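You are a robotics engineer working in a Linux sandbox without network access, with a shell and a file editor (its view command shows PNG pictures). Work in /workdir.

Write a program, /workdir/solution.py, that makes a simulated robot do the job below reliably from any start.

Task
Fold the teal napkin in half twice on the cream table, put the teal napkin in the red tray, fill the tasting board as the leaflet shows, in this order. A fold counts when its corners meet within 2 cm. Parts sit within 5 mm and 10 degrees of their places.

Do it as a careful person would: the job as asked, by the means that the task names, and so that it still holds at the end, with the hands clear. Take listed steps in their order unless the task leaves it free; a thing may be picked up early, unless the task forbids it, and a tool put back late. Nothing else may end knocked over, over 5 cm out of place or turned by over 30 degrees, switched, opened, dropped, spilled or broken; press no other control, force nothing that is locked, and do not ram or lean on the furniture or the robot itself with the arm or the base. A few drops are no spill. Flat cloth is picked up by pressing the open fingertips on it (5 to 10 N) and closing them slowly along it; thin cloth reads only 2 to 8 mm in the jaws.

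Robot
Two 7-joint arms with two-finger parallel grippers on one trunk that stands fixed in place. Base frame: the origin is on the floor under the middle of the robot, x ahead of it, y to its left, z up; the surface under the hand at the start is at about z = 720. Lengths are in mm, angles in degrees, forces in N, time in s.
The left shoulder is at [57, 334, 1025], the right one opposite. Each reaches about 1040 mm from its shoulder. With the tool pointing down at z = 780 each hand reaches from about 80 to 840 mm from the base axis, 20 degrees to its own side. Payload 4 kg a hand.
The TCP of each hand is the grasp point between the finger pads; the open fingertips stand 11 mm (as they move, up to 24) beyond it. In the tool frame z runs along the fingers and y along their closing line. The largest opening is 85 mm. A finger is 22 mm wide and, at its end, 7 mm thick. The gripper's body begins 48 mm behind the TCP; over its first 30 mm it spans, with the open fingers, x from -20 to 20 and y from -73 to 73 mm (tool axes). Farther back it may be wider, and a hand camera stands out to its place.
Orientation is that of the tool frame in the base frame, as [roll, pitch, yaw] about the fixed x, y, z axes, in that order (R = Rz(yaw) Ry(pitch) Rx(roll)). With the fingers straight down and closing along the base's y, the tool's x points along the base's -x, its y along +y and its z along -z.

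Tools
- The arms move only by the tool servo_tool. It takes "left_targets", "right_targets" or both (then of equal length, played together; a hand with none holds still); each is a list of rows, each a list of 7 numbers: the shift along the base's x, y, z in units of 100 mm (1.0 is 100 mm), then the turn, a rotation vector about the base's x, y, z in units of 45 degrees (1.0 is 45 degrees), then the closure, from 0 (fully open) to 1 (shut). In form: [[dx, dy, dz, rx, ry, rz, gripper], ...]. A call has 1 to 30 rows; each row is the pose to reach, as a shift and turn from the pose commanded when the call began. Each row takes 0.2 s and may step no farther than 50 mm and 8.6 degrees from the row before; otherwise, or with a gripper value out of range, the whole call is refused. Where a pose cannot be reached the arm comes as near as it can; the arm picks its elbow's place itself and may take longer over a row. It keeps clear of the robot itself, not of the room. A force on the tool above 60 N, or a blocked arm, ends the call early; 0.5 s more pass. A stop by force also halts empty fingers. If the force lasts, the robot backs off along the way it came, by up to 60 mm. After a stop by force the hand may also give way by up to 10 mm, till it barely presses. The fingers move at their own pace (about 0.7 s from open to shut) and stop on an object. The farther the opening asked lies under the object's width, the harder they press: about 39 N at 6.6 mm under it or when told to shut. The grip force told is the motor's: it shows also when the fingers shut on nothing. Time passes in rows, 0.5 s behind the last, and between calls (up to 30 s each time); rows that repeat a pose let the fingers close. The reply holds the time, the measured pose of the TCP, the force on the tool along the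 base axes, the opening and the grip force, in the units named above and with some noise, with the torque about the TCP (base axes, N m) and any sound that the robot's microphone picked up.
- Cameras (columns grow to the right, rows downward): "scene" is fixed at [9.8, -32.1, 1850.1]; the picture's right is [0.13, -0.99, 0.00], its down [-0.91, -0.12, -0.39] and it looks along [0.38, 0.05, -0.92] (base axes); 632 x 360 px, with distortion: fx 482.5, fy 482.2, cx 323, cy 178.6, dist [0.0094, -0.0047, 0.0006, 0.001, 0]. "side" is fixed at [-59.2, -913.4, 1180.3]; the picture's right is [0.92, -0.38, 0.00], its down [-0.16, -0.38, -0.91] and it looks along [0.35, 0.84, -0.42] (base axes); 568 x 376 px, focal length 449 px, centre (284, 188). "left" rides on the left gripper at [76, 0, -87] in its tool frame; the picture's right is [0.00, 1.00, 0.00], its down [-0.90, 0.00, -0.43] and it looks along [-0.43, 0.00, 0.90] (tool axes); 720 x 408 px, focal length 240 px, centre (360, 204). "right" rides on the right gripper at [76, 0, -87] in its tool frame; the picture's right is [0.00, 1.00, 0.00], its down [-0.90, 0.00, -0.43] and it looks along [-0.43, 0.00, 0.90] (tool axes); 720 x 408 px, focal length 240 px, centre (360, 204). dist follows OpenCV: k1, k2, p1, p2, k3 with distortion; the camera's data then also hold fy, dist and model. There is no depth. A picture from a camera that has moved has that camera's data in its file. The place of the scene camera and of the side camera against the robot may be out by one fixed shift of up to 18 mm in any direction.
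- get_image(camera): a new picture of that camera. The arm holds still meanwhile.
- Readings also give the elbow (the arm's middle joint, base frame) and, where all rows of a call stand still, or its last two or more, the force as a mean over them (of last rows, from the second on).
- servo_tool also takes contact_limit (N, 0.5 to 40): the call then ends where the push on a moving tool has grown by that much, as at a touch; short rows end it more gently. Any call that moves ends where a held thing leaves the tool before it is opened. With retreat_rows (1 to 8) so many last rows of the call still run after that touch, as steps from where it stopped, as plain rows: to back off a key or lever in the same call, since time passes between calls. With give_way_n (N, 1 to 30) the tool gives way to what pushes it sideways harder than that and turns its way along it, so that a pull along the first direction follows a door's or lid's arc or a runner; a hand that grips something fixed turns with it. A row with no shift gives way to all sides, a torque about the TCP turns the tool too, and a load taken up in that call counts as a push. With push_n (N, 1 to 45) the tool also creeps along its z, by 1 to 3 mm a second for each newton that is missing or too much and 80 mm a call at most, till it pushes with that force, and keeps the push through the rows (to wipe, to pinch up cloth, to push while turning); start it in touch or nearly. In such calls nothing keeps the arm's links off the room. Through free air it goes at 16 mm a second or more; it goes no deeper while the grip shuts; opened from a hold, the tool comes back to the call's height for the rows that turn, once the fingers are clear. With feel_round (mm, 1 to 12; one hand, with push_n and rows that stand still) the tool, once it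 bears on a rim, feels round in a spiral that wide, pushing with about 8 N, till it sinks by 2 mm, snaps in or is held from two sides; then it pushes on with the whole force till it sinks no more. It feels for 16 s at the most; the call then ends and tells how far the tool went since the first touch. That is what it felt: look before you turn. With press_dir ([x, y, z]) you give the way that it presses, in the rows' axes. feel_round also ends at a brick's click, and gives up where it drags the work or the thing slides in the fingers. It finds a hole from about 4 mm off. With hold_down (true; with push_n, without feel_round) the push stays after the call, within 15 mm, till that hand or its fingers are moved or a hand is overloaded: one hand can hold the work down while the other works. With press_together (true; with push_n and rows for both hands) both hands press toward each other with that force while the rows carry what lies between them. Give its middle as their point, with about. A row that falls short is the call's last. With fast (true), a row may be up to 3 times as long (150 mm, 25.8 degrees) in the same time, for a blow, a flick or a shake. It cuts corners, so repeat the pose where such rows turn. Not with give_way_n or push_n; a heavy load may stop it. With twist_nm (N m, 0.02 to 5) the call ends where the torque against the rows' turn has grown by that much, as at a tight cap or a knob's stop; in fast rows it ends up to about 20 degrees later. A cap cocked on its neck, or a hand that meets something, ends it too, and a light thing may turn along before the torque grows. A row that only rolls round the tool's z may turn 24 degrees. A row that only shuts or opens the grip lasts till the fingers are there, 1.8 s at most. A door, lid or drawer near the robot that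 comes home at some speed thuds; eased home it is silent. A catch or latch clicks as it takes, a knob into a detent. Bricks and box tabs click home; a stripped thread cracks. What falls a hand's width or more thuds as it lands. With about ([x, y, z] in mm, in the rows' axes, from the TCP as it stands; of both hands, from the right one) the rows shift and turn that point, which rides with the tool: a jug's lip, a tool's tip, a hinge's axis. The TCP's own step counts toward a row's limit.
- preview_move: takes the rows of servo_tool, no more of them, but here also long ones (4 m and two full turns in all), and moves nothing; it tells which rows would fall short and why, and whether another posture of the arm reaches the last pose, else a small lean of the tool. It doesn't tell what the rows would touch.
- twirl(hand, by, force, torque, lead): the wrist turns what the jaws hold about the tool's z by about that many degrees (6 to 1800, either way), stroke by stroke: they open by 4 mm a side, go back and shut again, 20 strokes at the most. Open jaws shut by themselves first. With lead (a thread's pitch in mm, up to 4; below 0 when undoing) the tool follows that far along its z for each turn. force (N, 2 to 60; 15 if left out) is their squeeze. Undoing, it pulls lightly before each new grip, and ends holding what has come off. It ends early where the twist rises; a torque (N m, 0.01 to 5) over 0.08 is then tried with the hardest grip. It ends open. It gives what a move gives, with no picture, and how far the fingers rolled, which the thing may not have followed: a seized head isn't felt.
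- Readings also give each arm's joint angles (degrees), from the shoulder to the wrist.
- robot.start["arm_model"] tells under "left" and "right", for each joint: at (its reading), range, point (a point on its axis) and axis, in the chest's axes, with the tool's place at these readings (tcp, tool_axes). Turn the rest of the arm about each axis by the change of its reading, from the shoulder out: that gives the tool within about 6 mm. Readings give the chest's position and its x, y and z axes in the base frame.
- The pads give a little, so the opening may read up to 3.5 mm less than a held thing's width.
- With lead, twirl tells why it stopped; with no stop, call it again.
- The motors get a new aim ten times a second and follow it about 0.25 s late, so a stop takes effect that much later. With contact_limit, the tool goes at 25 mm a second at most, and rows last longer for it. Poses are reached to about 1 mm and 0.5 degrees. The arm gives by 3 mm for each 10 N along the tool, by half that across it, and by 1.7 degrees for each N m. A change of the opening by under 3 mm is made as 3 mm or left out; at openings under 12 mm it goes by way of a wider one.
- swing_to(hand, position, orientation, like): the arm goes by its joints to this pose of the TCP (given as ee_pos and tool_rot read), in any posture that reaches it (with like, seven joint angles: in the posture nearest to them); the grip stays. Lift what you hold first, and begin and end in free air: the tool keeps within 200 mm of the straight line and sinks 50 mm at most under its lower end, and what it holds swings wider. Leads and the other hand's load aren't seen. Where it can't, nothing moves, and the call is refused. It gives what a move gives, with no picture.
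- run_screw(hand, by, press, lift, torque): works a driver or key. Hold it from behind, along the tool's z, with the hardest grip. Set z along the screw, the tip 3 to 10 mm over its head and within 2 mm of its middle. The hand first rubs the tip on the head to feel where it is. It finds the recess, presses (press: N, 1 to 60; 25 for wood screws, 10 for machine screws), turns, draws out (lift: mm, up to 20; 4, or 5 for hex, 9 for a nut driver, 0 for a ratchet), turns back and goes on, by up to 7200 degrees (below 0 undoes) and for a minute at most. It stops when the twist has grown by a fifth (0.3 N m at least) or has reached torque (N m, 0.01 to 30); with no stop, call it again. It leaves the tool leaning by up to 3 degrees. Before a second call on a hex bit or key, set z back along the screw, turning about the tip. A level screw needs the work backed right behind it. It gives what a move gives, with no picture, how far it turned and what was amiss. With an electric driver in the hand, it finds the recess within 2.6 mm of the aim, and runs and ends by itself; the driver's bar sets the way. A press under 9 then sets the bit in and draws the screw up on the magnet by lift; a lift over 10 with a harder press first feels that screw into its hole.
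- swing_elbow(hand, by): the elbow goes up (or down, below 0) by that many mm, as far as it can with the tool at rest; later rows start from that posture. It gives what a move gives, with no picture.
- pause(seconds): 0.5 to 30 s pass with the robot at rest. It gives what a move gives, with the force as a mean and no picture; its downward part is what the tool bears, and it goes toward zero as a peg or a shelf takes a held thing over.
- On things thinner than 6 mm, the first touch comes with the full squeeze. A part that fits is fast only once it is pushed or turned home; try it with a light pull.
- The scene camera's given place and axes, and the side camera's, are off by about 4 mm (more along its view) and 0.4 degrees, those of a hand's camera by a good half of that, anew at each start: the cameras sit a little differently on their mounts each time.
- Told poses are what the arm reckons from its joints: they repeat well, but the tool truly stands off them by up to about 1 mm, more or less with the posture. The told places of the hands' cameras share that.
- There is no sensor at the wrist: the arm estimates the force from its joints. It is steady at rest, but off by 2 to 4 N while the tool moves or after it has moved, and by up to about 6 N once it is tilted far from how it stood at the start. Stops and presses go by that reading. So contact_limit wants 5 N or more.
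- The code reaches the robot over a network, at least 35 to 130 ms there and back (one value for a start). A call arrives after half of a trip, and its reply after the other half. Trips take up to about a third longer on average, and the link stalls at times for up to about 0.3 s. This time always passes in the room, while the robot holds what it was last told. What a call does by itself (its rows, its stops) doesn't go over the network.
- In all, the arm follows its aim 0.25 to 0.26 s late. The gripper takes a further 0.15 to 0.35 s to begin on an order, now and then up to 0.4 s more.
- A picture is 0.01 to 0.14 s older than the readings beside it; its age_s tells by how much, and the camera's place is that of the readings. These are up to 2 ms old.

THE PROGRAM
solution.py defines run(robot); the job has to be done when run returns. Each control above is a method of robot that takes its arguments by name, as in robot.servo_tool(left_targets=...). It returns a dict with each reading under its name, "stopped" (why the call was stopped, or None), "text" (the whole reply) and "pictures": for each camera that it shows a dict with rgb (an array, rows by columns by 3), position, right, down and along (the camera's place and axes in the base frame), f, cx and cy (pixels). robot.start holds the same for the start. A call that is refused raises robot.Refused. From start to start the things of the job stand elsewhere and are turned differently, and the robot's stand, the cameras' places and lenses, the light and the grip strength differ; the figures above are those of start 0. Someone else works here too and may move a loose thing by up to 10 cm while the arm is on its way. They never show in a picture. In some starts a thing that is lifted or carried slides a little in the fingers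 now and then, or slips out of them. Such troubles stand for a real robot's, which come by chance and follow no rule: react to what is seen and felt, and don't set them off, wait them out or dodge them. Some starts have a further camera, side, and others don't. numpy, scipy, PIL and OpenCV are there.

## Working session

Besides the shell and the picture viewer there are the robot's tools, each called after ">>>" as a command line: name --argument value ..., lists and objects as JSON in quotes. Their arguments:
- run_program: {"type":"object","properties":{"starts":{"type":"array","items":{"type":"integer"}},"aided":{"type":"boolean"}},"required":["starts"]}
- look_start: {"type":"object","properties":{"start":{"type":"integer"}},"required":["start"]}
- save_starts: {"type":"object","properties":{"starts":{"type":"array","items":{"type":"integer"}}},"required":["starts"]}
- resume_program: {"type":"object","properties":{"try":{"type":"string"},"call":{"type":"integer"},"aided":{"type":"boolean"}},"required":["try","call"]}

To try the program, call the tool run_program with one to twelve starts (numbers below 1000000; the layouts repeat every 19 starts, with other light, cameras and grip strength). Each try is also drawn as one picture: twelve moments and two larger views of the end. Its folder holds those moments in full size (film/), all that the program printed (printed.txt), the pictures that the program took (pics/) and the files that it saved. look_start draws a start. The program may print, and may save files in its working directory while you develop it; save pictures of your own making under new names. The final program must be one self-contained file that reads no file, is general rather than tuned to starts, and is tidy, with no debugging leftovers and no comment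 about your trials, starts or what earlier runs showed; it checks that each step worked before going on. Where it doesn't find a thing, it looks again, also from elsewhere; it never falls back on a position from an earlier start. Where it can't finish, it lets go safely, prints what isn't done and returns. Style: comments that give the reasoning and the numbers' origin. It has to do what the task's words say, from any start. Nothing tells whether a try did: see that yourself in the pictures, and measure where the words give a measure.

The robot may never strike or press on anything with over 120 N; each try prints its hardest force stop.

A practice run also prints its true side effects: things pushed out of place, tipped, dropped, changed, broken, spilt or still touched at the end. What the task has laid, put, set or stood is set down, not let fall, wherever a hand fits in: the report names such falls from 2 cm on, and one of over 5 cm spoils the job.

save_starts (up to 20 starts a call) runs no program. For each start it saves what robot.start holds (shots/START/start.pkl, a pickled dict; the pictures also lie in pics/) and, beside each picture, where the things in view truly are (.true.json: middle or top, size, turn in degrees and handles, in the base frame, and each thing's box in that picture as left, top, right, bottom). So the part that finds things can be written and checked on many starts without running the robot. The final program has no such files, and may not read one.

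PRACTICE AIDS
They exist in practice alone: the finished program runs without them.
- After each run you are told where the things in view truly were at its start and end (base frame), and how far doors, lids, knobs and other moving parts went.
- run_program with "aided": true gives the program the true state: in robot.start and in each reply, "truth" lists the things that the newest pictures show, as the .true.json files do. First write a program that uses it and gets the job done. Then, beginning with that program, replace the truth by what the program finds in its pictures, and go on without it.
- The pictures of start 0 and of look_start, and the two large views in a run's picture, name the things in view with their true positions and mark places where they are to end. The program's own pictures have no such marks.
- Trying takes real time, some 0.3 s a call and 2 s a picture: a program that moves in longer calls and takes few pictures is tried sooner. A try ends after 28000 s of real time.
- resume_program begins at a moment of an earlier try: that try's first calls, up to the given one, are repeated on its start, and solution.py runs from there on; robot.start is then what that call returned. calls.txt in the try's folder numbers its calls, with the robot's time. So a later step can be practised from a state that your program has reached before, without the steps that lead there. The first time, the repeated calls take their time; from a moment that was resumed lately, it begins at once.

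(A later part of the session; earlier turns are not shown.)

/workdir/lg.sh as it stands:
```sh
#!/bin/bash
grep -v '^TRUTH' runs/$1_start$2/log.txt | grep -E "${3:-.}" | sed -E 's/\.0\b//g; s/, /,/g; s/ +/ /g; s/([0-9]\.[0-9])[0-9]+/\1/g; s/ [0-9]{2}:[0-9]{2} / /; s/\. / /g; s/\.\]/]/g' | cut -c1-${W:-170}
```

```bash
cd /workdir && cat src/f_napkin.py
```

```text
class Napkin(Cloth):
    """Spreads the napkin, folds it twice and lays it in the tray."""

    def __init__(self, job, centre):
        super().__init__(job, centre)
        self.spine = None   # once it is folded twice: the direction from its middle to the last fold
        self.spot = None    # the square of free table on which it is to lie flat
        self.tail = None    # where a corner lies that is known to be a true one
        self.tried = []     # places in the heap that were no good to start from

    def choose_spot(self):
        """Chooses the square nearest to the robot's middle that leaves room for the hands beside the board and rack.

        The tray and the tasters can be moved out of its way; it gives way to the tasters where that costs little.
        """
        x, rim = max(self.room.near_edge + SIDE / 2 + 20, 450.0), np.linspace(-1, 1, 15) * SIDE / 2

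        def leftmost(without, room):
            for y in np.arange(-20.0, -400, -5):
                hem = np.stack([x + rim, np.full(len(rim), y + SIDE / 2)], 1)
                if all(self.room.gap(hem - [0, inside], without).min() > room for inside in (0, 70, 140)):
                    break
            return y

        y, generous = leftmost(FLAVOURS + ("tray",), 55), leftmost(("tray",), 55)
        self.spot = Box((x, generous if generous > max(y - 70, -190) else y), 0, (SIDE, SIDE), 0)
        dbg.log('spot', self.spot.centre)  #D

    def work_area(self):
        """The spot and the strip between it and the table's near edge."""
        strip = self.spot.centre[0] - SIDE / 2 - self.room.near_edge
        return Box(self.spot.centre - [strip / 2, 0], 0, (SIDE + strip, SIDE), 0)

    # ---- spreading

    def look_left(self, over, height=340.0):
        return Outline(self.job.view("left", over, height, 180), self.room)

    def fan_out(self):
        """Trails the napkin from the right hand, so that the corner farthest from it lies free at the tail."""
        spot, length = self.spot, np.sqrt(2) * SIDE - 15 - self.grip["right"][0]
        tail = np.array([445.0, spot.centre[1] + 50])   # no farther out, or the left hand could not reach it
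        end = self.held_at("right", at(tail - [0, length + 10], TABLE + 55), 90)
        self.trail({"right": end}, -spot.axes[1], self.over_table(length, length, 55))
        outline = self.look_left(tail - [0, 80])
        dbg.cloth('fan', outline, self.tips("right"))  #D
        return outline

    def tent(self, tail):
        """Trails the napkin from the right hand's corner and from a hem of the corner across from it.

        The cloth falls into two flaps of unequal size, and the larger one stands out beyond the smaller, with its
        corner as a single layer.
        """
        # The far hem is the better one: the larger flap then comes to lie on top.
        k = max((0, 1), key=lambda k: min(tail.lengths[k], 100) + 15 * np.sign(tail.legs[k][0] - tail.legs[1 - k][0]))
        inward = perp(tail.legs[k]) * np.sign(perp(tail.legs[k]) @ tail.inward)
        along = np.clip(tail.lengths[k] - 25, 50, 110)
        pose = self.pinch_pose("left", tail.p + along * tail.legs[k] + HEM_DEPTH * inward, bearing(inward))
        self.job.travel("left", pose.shifted(60 * UP))
        self.pinch_at("left", pose, bearing(inward))

        # The cloth between the two grips, less what the fingers cover and gather.
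        inset = self.grip["right"][0] / np.sqrt(2)
        span = np.hypot(SIDE - along - PINCH_OPENING / 2 - inset, SIDE - HEM_DEPTH - 11 - inset) - 8
        left = np.array([self.room.near_edge + 330, self.spot.centre[1] + 115])
        right, skew = left - [0, span], 30 * np.sign(perp(self.tips("right")[:2] - pose.p[:2]) @ inward)
        dbg.log('  hem', k, np.round(tail.lengths), 'span', round(span))  #D
        self.trail({"left": self.held_at("left", at(left, self.floor(left) + 12), -90 + skew),
                    "right": self.held_at("right", at(right, self.floor(right) + 12), 97)},
                   heading(0), self.over_edge(0.78 * SIDE, left[0], 18))
        self.let_go({"left": 15 * heading(0)})
        outline = self.look_left(left - [110, 110])
        dbg.cloth('tent', outline, self.tips("right"))  #D
        return outline

    def open_out(self, corner, grip):
        """Starts from one corner, lays a neighbour of it open, and trails the napkin flat by two corners."""
        self.take_corner("right", corner, grip)
        outline, held = self.fan_out(), self.tips("right")
        tail = max(outline.corners, key=lambda c: norm(c.p - held[:2]), default=None)
        if tail is None:
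            raise Setback("the napkin did not trail out")
        if norm(at(tail.p, TABLE) - held) < 1.1 * SIDE:
            self.tail = tail.p   # what the hand holds is no corner, but what hung lowest is one
            raise Setback("the first grip was not on a corner")
        # A sharp tail is folded along its diagonal, with its two hems on each other.
        if 65 < tail.angle < 115 and max(tail.lengths) > 55:
            outline, held = self.tent(tail), self.tips("right")
            tail = max(outline.corners, key=lambda c: norm(c.p - held[:2]), default=tail)
        found = [c for c in outline.corners if 0.8 * SIDE < norm(at(c.p, TABLE) - held) < 1.05 * SIDE
                 and abs(c.angle - 88) < 18 and c.misses(held) < 18 and min(c.lengths) > 40]
        if not found:
            raise Setback("no second corner shows")
        corner = min(found, key=lambda c: abs(c.angle - 90) + c.misses(held))
        sign = np.sign(perp(corner.p - held[:2]) @ corner.inward)
        # A tail that lies clean belongs to a large flap underneath, whose face is not the one that the hand holds.
        if self.hem_faults(tail, corner) < 25 and min(tail.lengths) > 45:
            self.let_go({"right": 20 * heading(-90)})
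            self.lay_flat(tail, corner, sign)
        else:
            self.take_corner("left", corner, turn=90 - bearing(corner.p - held[:2]))
            self.lay_flat(None, None, sign)

    def lay_flat(self, left, right, sign):
        """Takes the two ends of a hem and trails the napkin onto the spot: away from the robot if sign is 1."""
        ends = {}
        if left:
            turn = wrap(90 - bearing(left.p - right.p))
            self.job.travel("left", self.job.camera_over("left", left.p + [0, 60], 300, 180))
            self.take_corner("right", right, turn=turn)
            self.take_corner("left", left, turn=turn)
        dbg.log('  flat', bool(left), sign)  #D
        for hand, side in zip(HANDS, (1, -1)):
            # Each ridge shortens the hem between the hands by about a sixth of the opening that gathered it.
            (depth, opening), outward = self.grip[hand], np.array([sign, side])
            end = self.spot.place(outward * (SIDE / 2 - depth / np.sqrt(2) - np.array([0, opening / 6])))
            ends[hand] = self.held_at(hand, at(end, TABLE + 10), bearing(-outward))
        length = SIDE - 22
        course = self.over_edge(length, end[0], 10) if sign > 0 else self.over_table(length, length, 10)
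        self.trail(ends, sign * self.spot.axes[0], course)
        dbg.truth('trailed', 'scene')  #D
        for hand, pose in ends.items():
            self.iron(hand, pose.shifted(-8 * UP))

    @staticmethod
    def hem_faults(a, b):
        """How far, in degrees and millimetres, two corners are from being the ends of one open hem."""
        length = norm(a.p - b.p)
        return abs(a.angle - 90) + abs(b.angle - 90) + a.misses(b.p) + b.misses(a.p) + max(abs(length - SIDE + 5) - 10, 0)

    def neighbours(self, outline):
        """The two corners that are most surely the ends of one hem, as `lay_flat` takes them; or None."""
        pairs = []
        for a in outline.corners:
            for b in outline.corners:
                way = a.p - b.p
                if way[1] > -60 and self.hem_faults(a, b) < 60:
                    short = sum(max(60 - length, 0) for length in a.lengths + b.lengths)
                    sign = np.sign(perp(way) @ (outline.centre - a.p))
                    cost = self.hem_faults(a, b) + 0.3 * short + 0.2 * abs(wrap(bearing(way) - 90)) - 15 * sign
                    pairs.append((cost, a, b, sign))
        return min(pairs, key=lambda pair: pair[0])[1:] if pairs and outline.area > 0.55 * SIDE ** 2 else None

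    def first_corner(self, outline):
        """A true corner is sharp, has straight legs and stands far out of the heap."""
        usual = 75 if outline.area < 0.3 * SIDE ** 2 else 88   # in a heap the corners are arched and look sharper

        def merit(c):
            again = any(norm(c.p - place) < 25 for place in self.tried)
            return min(*c.lengths, 40) + norm(c.p - outline.centre) - abs(c.angle - usual) + 0.4 * c.p[1] - 200 * again

        corner = max(outline.corners, key=merit, default=None)
        if corner is None:
            corner = Corner(outline.points[np.argmax(outline.points[:, 1])], (heading(-45), heading(-135)), (0, 0))
        self.tried.append(corner.p)
        return corner

    def spread(self):
        """Works until the napkin lies flat; gives its corners."""
        for attempt in range(8):
            outline = self.look()
            if outline.square(0):
                return outline.square(0)
            dbg.limit()  #D
            pair = self.neighbours(outline)
            tail, self.tail = self.tail is not None and outline.corner_near(self.tail, 25), None
            try:
                if pair:
                    self.lay_flat(*pair)
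                elif tail:
                    self.open_out(tail, FREE_CORNER if tail.angle > 72 else HEAP_CORNER)
                else:
                    self.open_out(self.first_corner(outline), HEAP_CORNER)
            except Setback as why:
                dbg.log('SETBACK', why)  #D
                self.put_down(self.spot.centre)
        raise GiveUp("the napkin would not lie flat")

    def square_up(self, corners):
        """Irons creased corners and stretches the shorter diagonal; gives the corners as they lie then.

        Wrinkles along one diagonal shorten the other, and no folds can bring the corners of a rhombus together.
        """
        hands = ("right", "right", "left", "left")
        for hand, corner in zip(hands, corners):
            if corner.angle < 80:
                pose = self.pinch_pose(hand, corner.p + 30 * corner.inward, bearing(corner.inward))
                self.job.travel(hand, pose.but(opening=0.0).shifted(35 * UP))
                self.iron(hand, pose)
        shorter, longer = sorted([[("right", corners[0].p), ("left", corners[2].p)], [("left", corners[3].p), ("right", corners[1].p)]],
                                 key=lambda pair: norm(pair[0][1] - pair[1][1]))
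        (holder, near), (puller, far) = shorter
        way, short = unit(far - near), norm(longer[0][1] - longer[1][1]) - norm(far - near)
        if short > 9:
            for hand, place in ((holder, near + 45 * way), (puller, far - 45 * way)):
                pose = self.pinch_pose(hand, place, bearing(way), 30.0)
                self.job.travel(hand, pose.shifted(30 * UP))
                now = self.touch(hand, pose)
                if hand == holder:
                    self.arms.play({hand: [now] * 2}, push_n=PINCH_FORCE, press_dir=[0, 0, -1], hold_down=True)
            pull = at((short + 12) * way, 0)
            self.press({puller: [now.shifted(pull * part) for part in (0, 0.25, 0.5, 0.75, 1, 1, 1)]})
            dbg.truth('pulled', 'scene')  #D
            self.press({puller: [now.shifted(pull * part) for part in (0.8, 0.6, 0.5)]})
            self.arms.move({hand: self.arms.pose(hand).shifted(40 * UP) for hand in HANDS}, step=20)
        elif min(c.angle for c in corners) >= 80:
            return corners
        return self.look().square(0)

    # ---- folding

    def fold(self, grips, layers, stretch, end):
        """Lifts the fold's line so that both halves hang alike, and draws them over the table's near edge up to x = end.

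        Stretched between the hands, the halves cannot hang askew; drawn over the edge, neither lags behind the other.
        """
        arms, edge = self.arms, self.room.near_edge
        self.pinch_layers(grips, layers)
        dbg.truth('pinched', 'right')  #D
        taken, left, right = {hand: arms.pose(hand) for hand in HANDS}, self.tips("left"), self.tips("right")
        middle, half, turn = (left + right) / 2, (norm(left - right) + stretch) / 2, 90 - bearing(left - right)
        length = (SIDE - grips["left"].opening) / 2 + 4

        def station(x, height, pitch=30, part=1.0):
            """Both hands' poses. Their fingers point back, as far as reach allows, the way that the cloth will trail."""
            for pitch in sorted(range(0, 46, 3), key=lambda other: abs(other - pitch)):
                poses = {}
                for hand, side in zip(HANDS, (1, -1)):
                    pose = taken[hand].turned(turn * part)
                    pose.lean = pose.lean * [1 - part, 1] - pitch * heading(0)
                    tips = at([x, middle[1]] + side * half * heading(90 - turn * (1 - part)), middle[2] + height)
                    poses[hand] = pose.but(p=tips - TIP * pose.axes[:, 2])
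                if all(arms.reaches(hand, pose) for hand, pose in poses.items()):
                    break
            return poses

        def through(stations, **options):
            self.carry({hand: [poses[hand] for poses in stations] for hand in HANDS}, **options)

        # The hems sink below the top of the robot's stand before they go back into the gap in front of it.
        dip = max(edge - 50, STAND[0] + 18)
        through([station(middle[0], 20, 0, 0), station(middle[0], length + 45, 0, 0), station(edge + 70, length + 45),
                 station(edge + 10, length + 45)], step=20, rest=2)
        dbg.truth('hang', 'right')  #D
        through([station(edge + 10, length - 6), station(dip, length - 6), station(dip, 20)], step=20, rest=2)
        dbg.truth('dipped', 'right')  #D
        through([station(edge + 30, 20), station(edge + 110, 18), station(edge + 190, 14), station(end, 14)], step=14)
        dbg.truth('dragged', 'right')  #D
        now = {hand: arms.pose(hand).but(opening=20.0) for hand in HANDS}
        arms.move(now, rest=2)
        arms.move({hand: [pose.shifted([15, 0, 40]), pose.shifted([18, 0, 80]), pose.shifted([-10, 90 * side, 140])]
                   for (hand, pose), side in zip(now.items(), (1, -1))}, step=16)
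        self.centre = np.array([end - SIDE / 4, middle[1]])

    def first_fold(self, corners):
        right, left = (corners[0].p + corners[1].p) / 2, (corners[2].p + corners[3].p) / 2
        across, grips = unit(left - right), {}
        for hand, hem, side in (("right", right, -1), ("left", left, 1)):
            grips[hand] = self.pinch_pose(hand, hem - side * HEM_DEPTH * across, bearing(across), 50.0)
            self.job.travel(hand, grips[hand].shifted(50 * UP))
        self.fold(grips, 1, 8, self.spot.centre[0] + SIDE / 4)

    def oblong(self, height=400.0, yaw=-90.0):
        """The rectangle round the folded napkin, its first axis the longer."""
        outline = self.look(height, yaw, TABLE + 4)
        box = outline.rectangle()
        if box.size[0] < box.size[1]:
            box = Box(box.centre, box.yaw + 90, box.size[::-1], 0)
        return box, outline

    def crease(self, start, end):
        """Dabs a fold's loop flat between two places, so that it can no longer roll."""
        yaw, count = self.arms.allowed_yaw("right", (start + end) / 2, bearing(end - start) + 90, 180), round(norm(end - start) / 100)
        poses = [Pose(at(start + (end - start) * (i + 0.5) / count, TABLE + tip_reach(45) + 1), yaw, opening=45.0) for i in range(count)]
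        self.job.travel("right", poses[0].shifted(30 * UP))
        for pose in poses:
            self.job.go({"right": [pose.shifted(30 * UP), pose.shifted(8 * UP), pose, pose, pose, pose.shifted(30 * UP)]})

    def slide(self, box, centre, turn):
        """Presses the wide-open fingertips on the folded napkin, which then slides and turns with them as a whole."""
        yaw = self.arms.allowed_yaw("right", box.centre, box.yaw + 90, 180, -140 - turn / 2)
        pose = Pose(at(box.centre, TABLE + tip_reach(FULL_OPEN) + 3), yaw)
        self.job.travel("right", pose.shifted(16 * UP))
        now = self.touch("right", pose)
        self.arms.move({"right": now.but(p=at(centre, now.p[2]), yaw=now.yaw + turn)}, step=20, push_n=5, press_dir=[0, 0, -1])
        self.job.go({"right": self.arms.pose("right").shifted(60 * UP)})
        self.centre = centre

    def second_fold(self):
        box, outline = self.oblong(yaw=-180)
        loop = box.centre + (box.size[1] / 2 - 9) * box.axes[1] * np.sign(box.axes[1][0])
        self.crease(loop - box.axes[0] * SIDE / 2, loop + box.axes[0] * SIDE / 2)
        dbg.truth('creased', 'scene')  #D
        # The hands can only work side by side, so the long way must lie along x; the first fold's loop goes to the left.
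        self.slide(box, self.spot.centre, wrap(-box.yaw, 180) % 180)
        box, outline = self.oblong()
        box.yaw = wrap(box.yaw, 180)
        near, far = (getattr(outline.corner_near(p, 35), "p", p) for p in box.corners()[:2])
        way, grips = unit(far - near), {}
        across = perp(way)
        for hand, side in (("right", -1), ("left", 1)):
            # The hands are 11 cm apart: their cameras face outwards and they lean apart by 13 degrees.
            # It takes 66 mm between the fingers for the lower layer to rise into the ridge too.
            place = outline.edge_towards((near + far) / 2 + SIDE / 4 * across, side * across) - side * 22 * across
            pose = Pose(at(place, TABLE + 2.5), bearing(way) + side * 270, -13 * side * across, 66.0)
            grips[hand] = pose.but(p=pose.p - tip_reach(pose.opening) * pose.axes[:, 2])
            self.job.travel(hand, grips[hand].shifted(at(100 * side * across, 150)))
            self.job.go({hand: grips[hand].shifted(40 * UP)})
        self.fold(grips, 2, 6.5, max(self.room.near_edge + 191, 480))
        self.spine = heading(0)

    def fold_twice(self):
        def action():
            corners = self.square_up(self.spread())
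            dbg.log('FLAT', self.arms.reply['clock'], dbg.now())  #D
            if corners is None:
                raise Setback("the napkin does not lie square")
            self.first_fold(corners)
            self.second_fold()
            self.folded()

        try:
            self.job.retry(action, lambda: self.put_down(self.spot.centre))
        finally:
            self.put_down(self.spot.centre)

    # ---- tray

    def folded(self, height=330.0):
        """The rectangle round the twice folded napkin, its first axis towards the last fold."""
        outline = self.look(height, z=TABLE + 6)
        box = outline.rectangle()
        turns = round(wrap(bearing(self.spine) - box.yaw) / 90)
        box = Box(box.centre, box.yaw + 90 * turns, box.size[::-1] if turns % 2 else box.size, 0)
        self.spine = box.axes[0]
        return box, outline

    def into_tray(self, tray):
        """Draws the napkin over the tray's rim by its last fold. It never hangs, so its layers stay on each other."""
        box, outline = self.folded()

        def trouble(way):
            stage = tray.centre - 220 * way
            tight = max(self.room.table.distance(stage) + 110, 0) + max(125 - self.room.gap(stage, ["tray"]), 0)
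            tight += norm(self.arms.overreach("right", Pose(at(stage, TABLE + 15), 0)))
            return norm(stage - box.centre) + 10 * tight + 0.3 * abs(wrap(bearing(way) - box.yaw))

        way = min((heading(tray.yaw + 90 * k) for k in range(4)), key=trouble)
        stage = tray.centre - 220 * way
        for _ in range(3):
            turn = wrap(bearing(way) - box.yaw)
            if abs(turn) < 12 and abs((stage - box.centre) @ perp(way)) < 25 and -15 < (stage - box.centre) @ way < 80:
                break
            self.slide(box, stage, turn)
            self.spine = way
            box, outline = self.folded()
            dbg.truth('staged'); dbg.log('  turn', round(turn), 'left', round(wrap(bearing(way) - box.yaw)), (stage - box.centre).round())  #D
        place = outline.edge_towards(box.centre, self.spine) - 24 * self.spine
        pose = self.pinch_pose("right", place, box.yaw)
        self.job.travel("right", pose.shifted(60 * UP))
        self.pinch_at("right", pose, box.yaw + 180)
        dbg.truth('spine', 'right')  #D
        # The fingertips pass 25 mm over the rim, and go on as they sink to the tray's floor, to keep the cloth taut.
        end, yaw = tray.centre + (box.size[0] / 2 - 20) * way, pose.yaw + wrap(bearing(way) - box.yaw)
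        course = [at(place + 8 * self.spine, TABLE + 45), at(end - 110 * way, TABLE + 45), at(end - 20 * way, TABLE + 40), at(end, TABLE + 16)]
        poses = [self.job.fingertips_at("right", point, yaw, 0.0, level=True) for point in course]
        self.carry({"right": poses}, step=14)
        dbg.truth('drawn', 'right')  #D
        self.iron("right", poses[-1].shifted(-10 * UP), PINCH_OPENING + 4)
        self.centre, self.spine = tray.centre, way
        box, outline = self.folded()
        if np.abs(tray.local(outline.points)).max() > 108:
            raise GiveUp("the napkin lies on the tray's rim")
```

```bash
cd /workdir && cat src/h_run.py src/f_tray.py exp/common.py exp/e11.py
```

```text
# --------------------------------------------------------------------- job

def run(robot):
    job = Job(Arms(robot), Room())
    scout = Scout(job)
    tray, parts, undone = Tray(job, scout), Parts(job, scout), []

    def attempt(what, action):
        try:
            action()
            dbg.log('DONE', what, job.arms.reply['clock'], dbg.now())  #D
            return True
        except GiveUp as why:
            undone.append(f"{what}: {why}")
            dbg.log('GIVEUP', undone[-1])  #D
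            return False

    def make_room():
        napkin.centre = scout.survey().centre
        napkin.choose_spot()
        tray.clear_away(napkin.work_area(), napkin.centre)

    def set_tasters_aside():
        try:
            parts.clear_away(napkin.spot)
        finally:
            parts.put_back()

    napkin = Napkin(job, None)
    if attempt("the whole job", make_room):
        if dbg.var('napkin', 1):  #D
         attempt("clearing the table", set_tasters_aside)
         if attempt("folding the napkin", napkin.fold_twice):
            attempt("putting the napkin in the tray", lambda: job.retry(lambda: napkin.into_tray(tray.look()), tray.recover))
        attempt("putting the tray back", lambda: tray.slide_to(np.zeros(2), napkin.centre))
        if dbg.var('board', 1):  #D
         attempt("filling the board", lambda: undone.extend(parts.fill()))
        for hand in HANDS:
            attempt(f"clearing the {hand} hand", lambda: job.park(hand))
    dbg.truth('END', 'scene')  #D
    print("Not done: " + "; ".join(undone) if undone else "The job is done.")


class Tray:
    """Slides the tray out of the napkin's way and back again, with the right hand."""

    def __init__(self, job, scout):
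        self.job, self.arms, self.room, self.scout = job, job.arms, job.room, scout
        self.moved = np.zeros(2)

    def look(self):
        self.job.park("left")
        return self.scout.confirm("tray", self.job.view("right", self.room.things["tray"].centre, 330, -90))

    def slide(self, by, napkin):
        """Shuts the fingers on the middle of a wall that is handy and far from the napkin, and draws the tray along."""
        tray, options = self.look(), []
        for k in range(4):
            out = heading(tray.yaw + 90 * k)
            place = tray.centre + 112 * out
            yaw = self.arms.allowed_yaw("right", place, bearing(out) + 90, 180)
            pose = self.job.fingertips_at("right", at(place, TABLE + 8), yaw, 30.0)
            cost = 3 * norm(pose.lean) + max(190 - norm(place - napkin), 0) + 0.05 * norm(place - self.arms.SHOULDER["right"][:2])
            options.append((cost + 100 * (not self.arms.reaches("right", pose.shifted(at(by, 0)))), pose))
        pose = min(options, key=lambda option: option[0])[1]
        self.job.travel("right", pose.shifted(30 * UP))
        self.job.go({"right": pose}, step=6, contact_limit=10)
        self.job.go({"right": pose.but(opening=0.0)}, rest=3)
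        self.arms.move({"right": pose.but(opening=0.0).shifted(at(by, 0))}, step=25)
        now = self.arms.pose("right").but(opening=30.0)
        tray.centre, self.moved = tray.centre + (now.p - pose.p)[:2], self.moved + (now.p - pose.p)[:2]
        self.arms.move({"right": now}, rest=2)
        self.job.go({"right": now.shifted(70 * UP)})
        self.look()

    def slide_to(self, moved, napkin):
        def action():
            if norm(moved - self.moved) > 15:
                self.slide(moved - self.moved, napkin)
        self.job.retry(action, self.recover)

    def recover(self):
        self.job.lift("right")
        self.scout.search("tray")

    def clear_away(self, area, napkin):
        """Takes the shortest shift that leaves 45 mm round an area and keeps the tray on the table."""
        shifts = lattice(np.arange(-150, 151, 10), np.arange(-350, 1, 10), [0])[:, :2]
        rim = self.room.things["tray"].place(frames((230, 230), [0], 0, 9)[:, :2] * 1.02)
        rims, lengths = rim + shifts[:, None], np.linalg.norm(shifts, axis=1)
        overhang = np.maximum(self.room.table.distance(rims).max(1) - max(self.room.table.distance(rim).max(), -20), 0)
        self.slide_to(shifts[np.argmin(lengths + 10 * np.maximum(45 - area.distance(rims).min(1), 0) + 30 * overhang)], napkin)

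import time,os,glob
class Limit(Exception): pass
class Dbg:
    a=None; cap=1e9
    def log(s,*a):
        with open('log.txt','a') as f: print(*a,file=f)
    V={}
    def var(s,k,d): return s.V.get(k,d)
    def limit(s):
        if s.a.reply['clock']>s.cap: raise Limit()
    def ws(s): return ' '.join(f"{h[0]} {s.a.width(h)}/{s.a.squeeze(h):.0f}" for h in HANDS)
    def own(s):
        n=s.a.truth.get('teal napkin'); return n and np.array(n['own_corners'])
    def truth(s,tag,cam=None):
        if not s.a.aided: 
            s.log(s.a.reply['clock'],tag); return
        if cam: s.a.picture(cam)
        o=s.own(); d=lambda i,j:round(norm(o[i]-o[j])); n=s.a.truth['teal napkin']
        s.log(s.a.reply['clock'],'#%d'%s.a.n,tag,o.astype(int).tolist(),'d',d(0,1),d(1,2),d(2,3),d(3,0),'x',d(0,2),d(1,3),'top',n['top_z'],'open',n['lies_open'])
    def cloth(s,tag,o,held=None):
        s.truth(tag)
        if o.area: s.log('    area %.2f'%(o.area/SIDE**2),o.whole,o.rectangle().size.round(),[(c.p.round().tolist(),round(c.angle),np.round(c.lengths).tolist())+(() if held is None else (round(norm(at(c.p,TABLE)-held)),)) for c in o.corners if c.angle<125])
    NAMES={'table':'cream table','board':'tasting board','rack':'garnish rack','leaflet':'tasting leaflet','tray':'red tray','number':'table number','spoon':'gelato spoon','wafer':'wafer roll'}
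    def near(s,name,xy):
        name=s.NAMES.get(name,name if 'taster' in name else name+' taster')
        c=[t for t in getattr(s.a,'all',[]) if t['name']==name]
        return min(c,key=lambda t:norm(np.array(t.get('centre',t.get('top'))[:2])-xy[:2]),default=None)
    def found(s,name,box,rating):
        t=s.near(name,box.centre)
        s.log('  found',name,'%.2f'%rating,box.centre.round(),*(('err',(box.centre-t.get('centre',t.get('top'))[:2]).round(1),'' if name in FLAVOURS else round(wrap(box.yaw-t['yaw'],90),1)) if t else ()))
    def aim(s,name,xy):
        s.cur=name; t=s.near(name,xy); s.log(s.a.reply['clock'],'#%d'%s.a.n,'AIM',name,(xy[:2]-t['centre'][:2]).round(1) if t else '')
    def part(s,tag,parts=None,mouth=None):
        a=s.a; out=[]; r=a.reply; snd=[l for l in r['text'].split('\n') if 'click' in l or 'thud' in l]
        if a.aided and tag in('LOST',): a.picture('scene')
        if parts: s.foot=parts.foot_place(); out=['foot',s.foot.round(1)]+(['to mouth',(s.foot-mouth).round(1)] if mouth is not None else [])
        t=s.near(s.cur,s.foot) if hasattr(s,'foot') else None
        if t: out+=['true',np.array(t['centre'][:2]+t['foot_top_z'][:1]).astype(int),'tilt',t['tilt'],'yaw',t['yaw']]
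        s.log('  ',r['clock'],tag,*out,'w',a.width('left'),a.squeeze('left'),'F',a.force('left').round(),*snd)
dbg=Dbg(); log=dbg.log; np.set_printoptions(suppress=True)
class X(Arms):
    def __init__(s,robot):
        super().__init__(robot); s.truth={}; s.keep(robot.start); s.aided=bool(s.truth); dbg.a=s; s.n=0
    def keep(s,r):
        if r.get('truth'):
            s.all=r['truth']
            for t in r['truth']: s.truth[t['name']]=t
    def call(s,tool,**k):
        r=super().call(tool,**k); s.keep(r); s.n+=1
        if r['stopped'] and 'contact_limit' not in k: log('STOP',tool,r['stopped'])
        odd=[l[:170]+str([np.round(r[h+'_elbow']).tolist() for h in HANDS]) for l in r['text'].split('\n') if 'short' in l or 'sound' in l or 'heard' in l]
        if odd: log('TEXT',r['clock'],odd)
        return r
    def picture(s,c):
        r=s.robot.get_image(camera=c); s.keep(r); s.n+=1
        return View(r['pictures'][c], s.width(c), s.lens[c]) if c in HANDS else None
    def thing(s,name): return s.truth.get(name)
    def st(s,h,tag=''):
        p=s.pose(h); log(f"{tag} t={s.reply['clock']} {h} p={p.p} yaw={p.yaw:.1f} lean={p.lean.round(1)} F={s.force(h)} w={s.width(h)} q={np.round(s.reply[h+'_joint angles']).tolist()}")
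def home(a):
    r=a.call('swing_to',hand='left',position=[340,330,1050],orientation=[180,0,-90],like=[0,20,-10,90,5,70,80]); a.unwrap_yaw('left')
def start_no(): return int(os.getcwd().split('start')[-1])
run0=run; Arms=X
Dbg.now=lambda s:time.strftime('%M:%S')
def run(robot):
    k=start_no(); dbg.cap=450; dbg.V=dict(napkin=not 1900<=k<3800,board=k>=1900)
    try: run0(robot)
    except Limit: log('LIMIT')
```

```bash
cd /workdir && for s in 41 43 44 47 52; do echo == $s; W=260 ./lg.sh 045 $s 'SETB|TEXT|STOP|GIVEUP|FLAT' ; done
```

```text
== 41
SETBACK no second corner shows
SETBACK no second corner shows
SETBACK no second corner shows
FLAT 423.3 19:14
TEXT 461.8 ['left hand out of reach,approached as far as the arm can: row 4 (row 4: joint 6 at its end (1 is at the shoulder); short by 22 mm and 0 degrees)[[383,236,1277],[384,-336,1293]]']
SETBACK the arm fell short of its aim
TEXT 462.6 ['left hand out of reach,approached as far as the arm can: row 1 (row 1: joint 6 at its end (1 is at the shoulder); short by 22 mm and 0 degrees)[[382,236,1279],[384,-336,1293]]']
SETBACK the arm fell short of its aim
TEXT 463.4 ['left hand out of reach,approached as far as the arm can: row 1 (row 1: joint 6 at its end (1 is at the shoulder); short by 18 mm and 0 degrees)[[376,234,1285],[384,-336,1293]]']
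SETBACK the arm fell short of its aim
TEXT 464.2 ['left hand out of reach,approached as far as the arm can: row 1 (row 1: joint 6 at its end (1 is at the shoulder); short by 16 mm and 0 degrees)[[376,234,1286],[384,-336,1293]]']
GIVEUP folding the napkin: the arm fell short of its aim
TEXT 465 ['left hand out of reach,approached as far as the arm can: row 1 (row 1: joint 6 at its end (1 is at the shoulder); short by 11 mm and 1 degrees)[[373,235,1289],[384,-336,1293]]']
SETBACK the arm fell short of its aim
TEXT 468.9 ['left hand out of reach,approached as far as the arm can: row 1 (row 1: joint 6 at its end (1 is at the shoulder); short by 6 mm and 1 degrees)[[371,237,1293],[369,-334,1310]]']
SETBACK the arm fell short of its aim
== 43
FLAT 257.2 07:55
TEXT 294 ['left hand out of reach,approached as far as the arm can: row 4 (row 4: joint 6 at its end (1 is at the shoulder); short by 36 mm and 0 degrees)[[385,269,1285],[393,-289,1279]]']
SETBACK the arm fell short of its aim
TEXT 299.5 ['right hand out of reach,approached as far as the arm can: row 2 (row 2: joint 6 at its end (1 is at the shoulder); short by 20 mm and 0 degrees)[[385,269,1285],[369,-329,1311]]']
SETBACK the arm fell short of its aim
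TEXT 300.2 ['right hand out of reach,approached as far as the arm can: row 1 (row 1: joint 6 at its end (1 is at the shoulder); short by 18 mm and 0 degrees)[[385,269,1285],[369,-333,1311]]']
SETBACK the arm fell short of its aim
TEXT 301 ['right hand out of reach,approached as far as the arm can: row 1 (row 1: joint 6 at its end (1 is at the shoulder); short by 17 mm and 0 degrees)[[385,269,1285],[369,-333,1310]]']
GIVEUP folding the napkin: the arm fell short of its aim
TEXT 301.8 ['left hand out of reach,approached as far as the arm can: row 1 (row 1: joint 6 at its end (1 is at the shoulder); short by 33 mm and 0 degrees)[[385,274,1286],[369,-333,1310]]']
SETBACK the arm fell short of its aim
TEXT 303.8 ['left hand out of reach,approached as far as the arm can: row 1 (row 1: joint 6 at its end (1 is at the shoulder); short by 31 mm and 0 degrees)[[386,274,1285],[369,-333,1310]]']
SETBACK the arm fell short of its aim
TEXT 305.7 ['left hand out of reach,approached as far as the arm can: row 1 (row 1: joint 6 at its end (1 is at the shoulder); short by 29 mm and 0 degrees)[[383,276,1289],[369,-333,1310]]']
SETBACK the arm fell short of its aim
GIVEUP putting the tray back: the arm fell short of its aim
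TEXT 306.5 ['left hand out of reach,approached as far as the arm can: row 1 (row 1: joint 6 at its end (1 is at the shoulder); short by 25 mm and 0 degrees)[[384,286,1290],[369,-333,1311]]']
GIVEUP clearing the left hand: the arm fell short of its aim
TEXT 307.3 ['right hand out of reach,approached as far as the arm can: row 1 (row 1: joint 6 at its end (1 is at the shoulder); short by 12 mm and 1 degrees)[[383,286,1291],[365,-339,1315]]']
GIVEUP clearing the right hand: the arm fell short of its aim
== 44
FLAT 249.7 08:07
TEXT 287.5 ['left hand out of reach,approached as far as the arm can: row 4 (row 4: joint 6 at its end (1 is at the shoulder); short by 25 mm and 1 degrees)[[377,292,1298],[393,-271,1276]]']
SETBACK the arm fell short of its aim
TEXT 292.7 ['right hand out of reach,approached as far as the arm can: row 2 (row 2: joint 6 at its end (1 is at the shoulder); short by 26 mm and 0 degrees)[[377,292,1298],[375,-305,1302]]']
SETBACK the arm fell short of its aim
TEXT 293.5 ['right hand out of reach,approached as far as the arm can: row 1 (row 1: joint 6 at its end (1 is at the shoulder); short by 22 mm and 1 degrees)[[377,292,1298],[372,-301,1306]]']
SETBACK the arm fell short of its aim
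TEXT 294.3 ['right hand out of reach,approached as far as the arm can: row 1 (row 1: joint 6 at its end (1 is at the shoulder); short by 19 mm and 0 degrees)[[377,292,1298],[371,-309,1307]]']
GIVEUP folding the napkin: the arm fell short of its aim
TEXT 295.1 ['left hand out of reach,approached as far as the arm can: row 1 (row 1: joint 6 at its end (1 is at the shoulder); short by 22 mm and 0 degrees)[[374,295,1303],[371,-309,1307]]']
GIVEUP clearing the left hand: the arm fell short of its aim
TEXT 295.9 ['right hand out of reach,approached as far as the arm can: row 1 (row 1: joint 6 at its end (1 is at the shoulder); short by 18 mm and 0 degrees)[[374,295,1303],[370,-309,1309]]']
GIVEUP clearing the right hand: the arm fell short of its aim
== 47
FLAT 260.2 08:45
TEXT 371.6 ['left hand out of reach,approached as far as the arm can: row 4 (row 4: joint 6 at its end (1 is at the shoulder); short by 8 mm and 0 degrees)[[404,284,1263],[398,-271,1269]]']
SETBACK the arm fell short of its aim
TEXT 372.4 ['left hand out of reach,approached as far as the arm can: row 1 (row 1: joint 6 at its end (1 is at the shoulder); short by 5 mm and 0 degrees)[[402,283,1265],[398,-271,1268]]']
SETBACK the arm fell short of its aim
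TEXT 385 ['right hand out of reach,approached as far as the arm can: row 3 (row 3: joint 6 at its end (1 is at the shoulder); short by 12 mm and 7 degrees)[[111,545,1383],[387,-386,1284]]']
SETBACK the arm fell short of its aim
GIVEUP folding the napkin: the arm fell short of its aim
== 52
SETBACK the napkin's corner is no longer where it was
FLAT 253.9 08:50
TEXT 289.6 ['left hand out of reach,approached as far as the arm can: row 4 (row 4: joint 6 at its end (1 is at the shoulder); short by 20 mm and 0 degrees)[[379,233,1281],[379,-430,1281]]']
SETBACK the arm fell short of its aim
TEXT 296.9 ['left hand out of reach,approached as far as the arm can: row 1 (row 1: joint 6 at its end (1 is at the shoulder); short by 19 mm and 0 degrees)[[378,234,1283],[65,-341,1445]]']
SETBACK the arm fell short of its aim
TEXT 297.6 ['left hand out of reach,approached as far as the arm can: row 1 (row 1: joint 6 at its end (1 is at the shoulder); short by 16 mm and 0 degrees)[[378,239,1285],[65,-341,1445]]']
SETBACK the arm fell short of its aim
TEXT 298.4 ['left hand out of reach,approached as far as the arm can: row 1 (row 1: joint 6 at its end (1 is at the shoulder); short by 12 mm and 1 degrees)[[374,236,1289],[65,-341,1445]]']
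GIVEUP folding the napkin: the arm fell short of its aim
TEXT 299.2 ['left hand out of reach,approached as far as the arm can: row 1 (row 1: joint 6 at its end (1 is at the shoulder); short by 6 mm and 1 degrees)[[372,237,1291],[65,-341,1445]]']
GIVEUP clearing the left hand: the arm fell short of its aim
```

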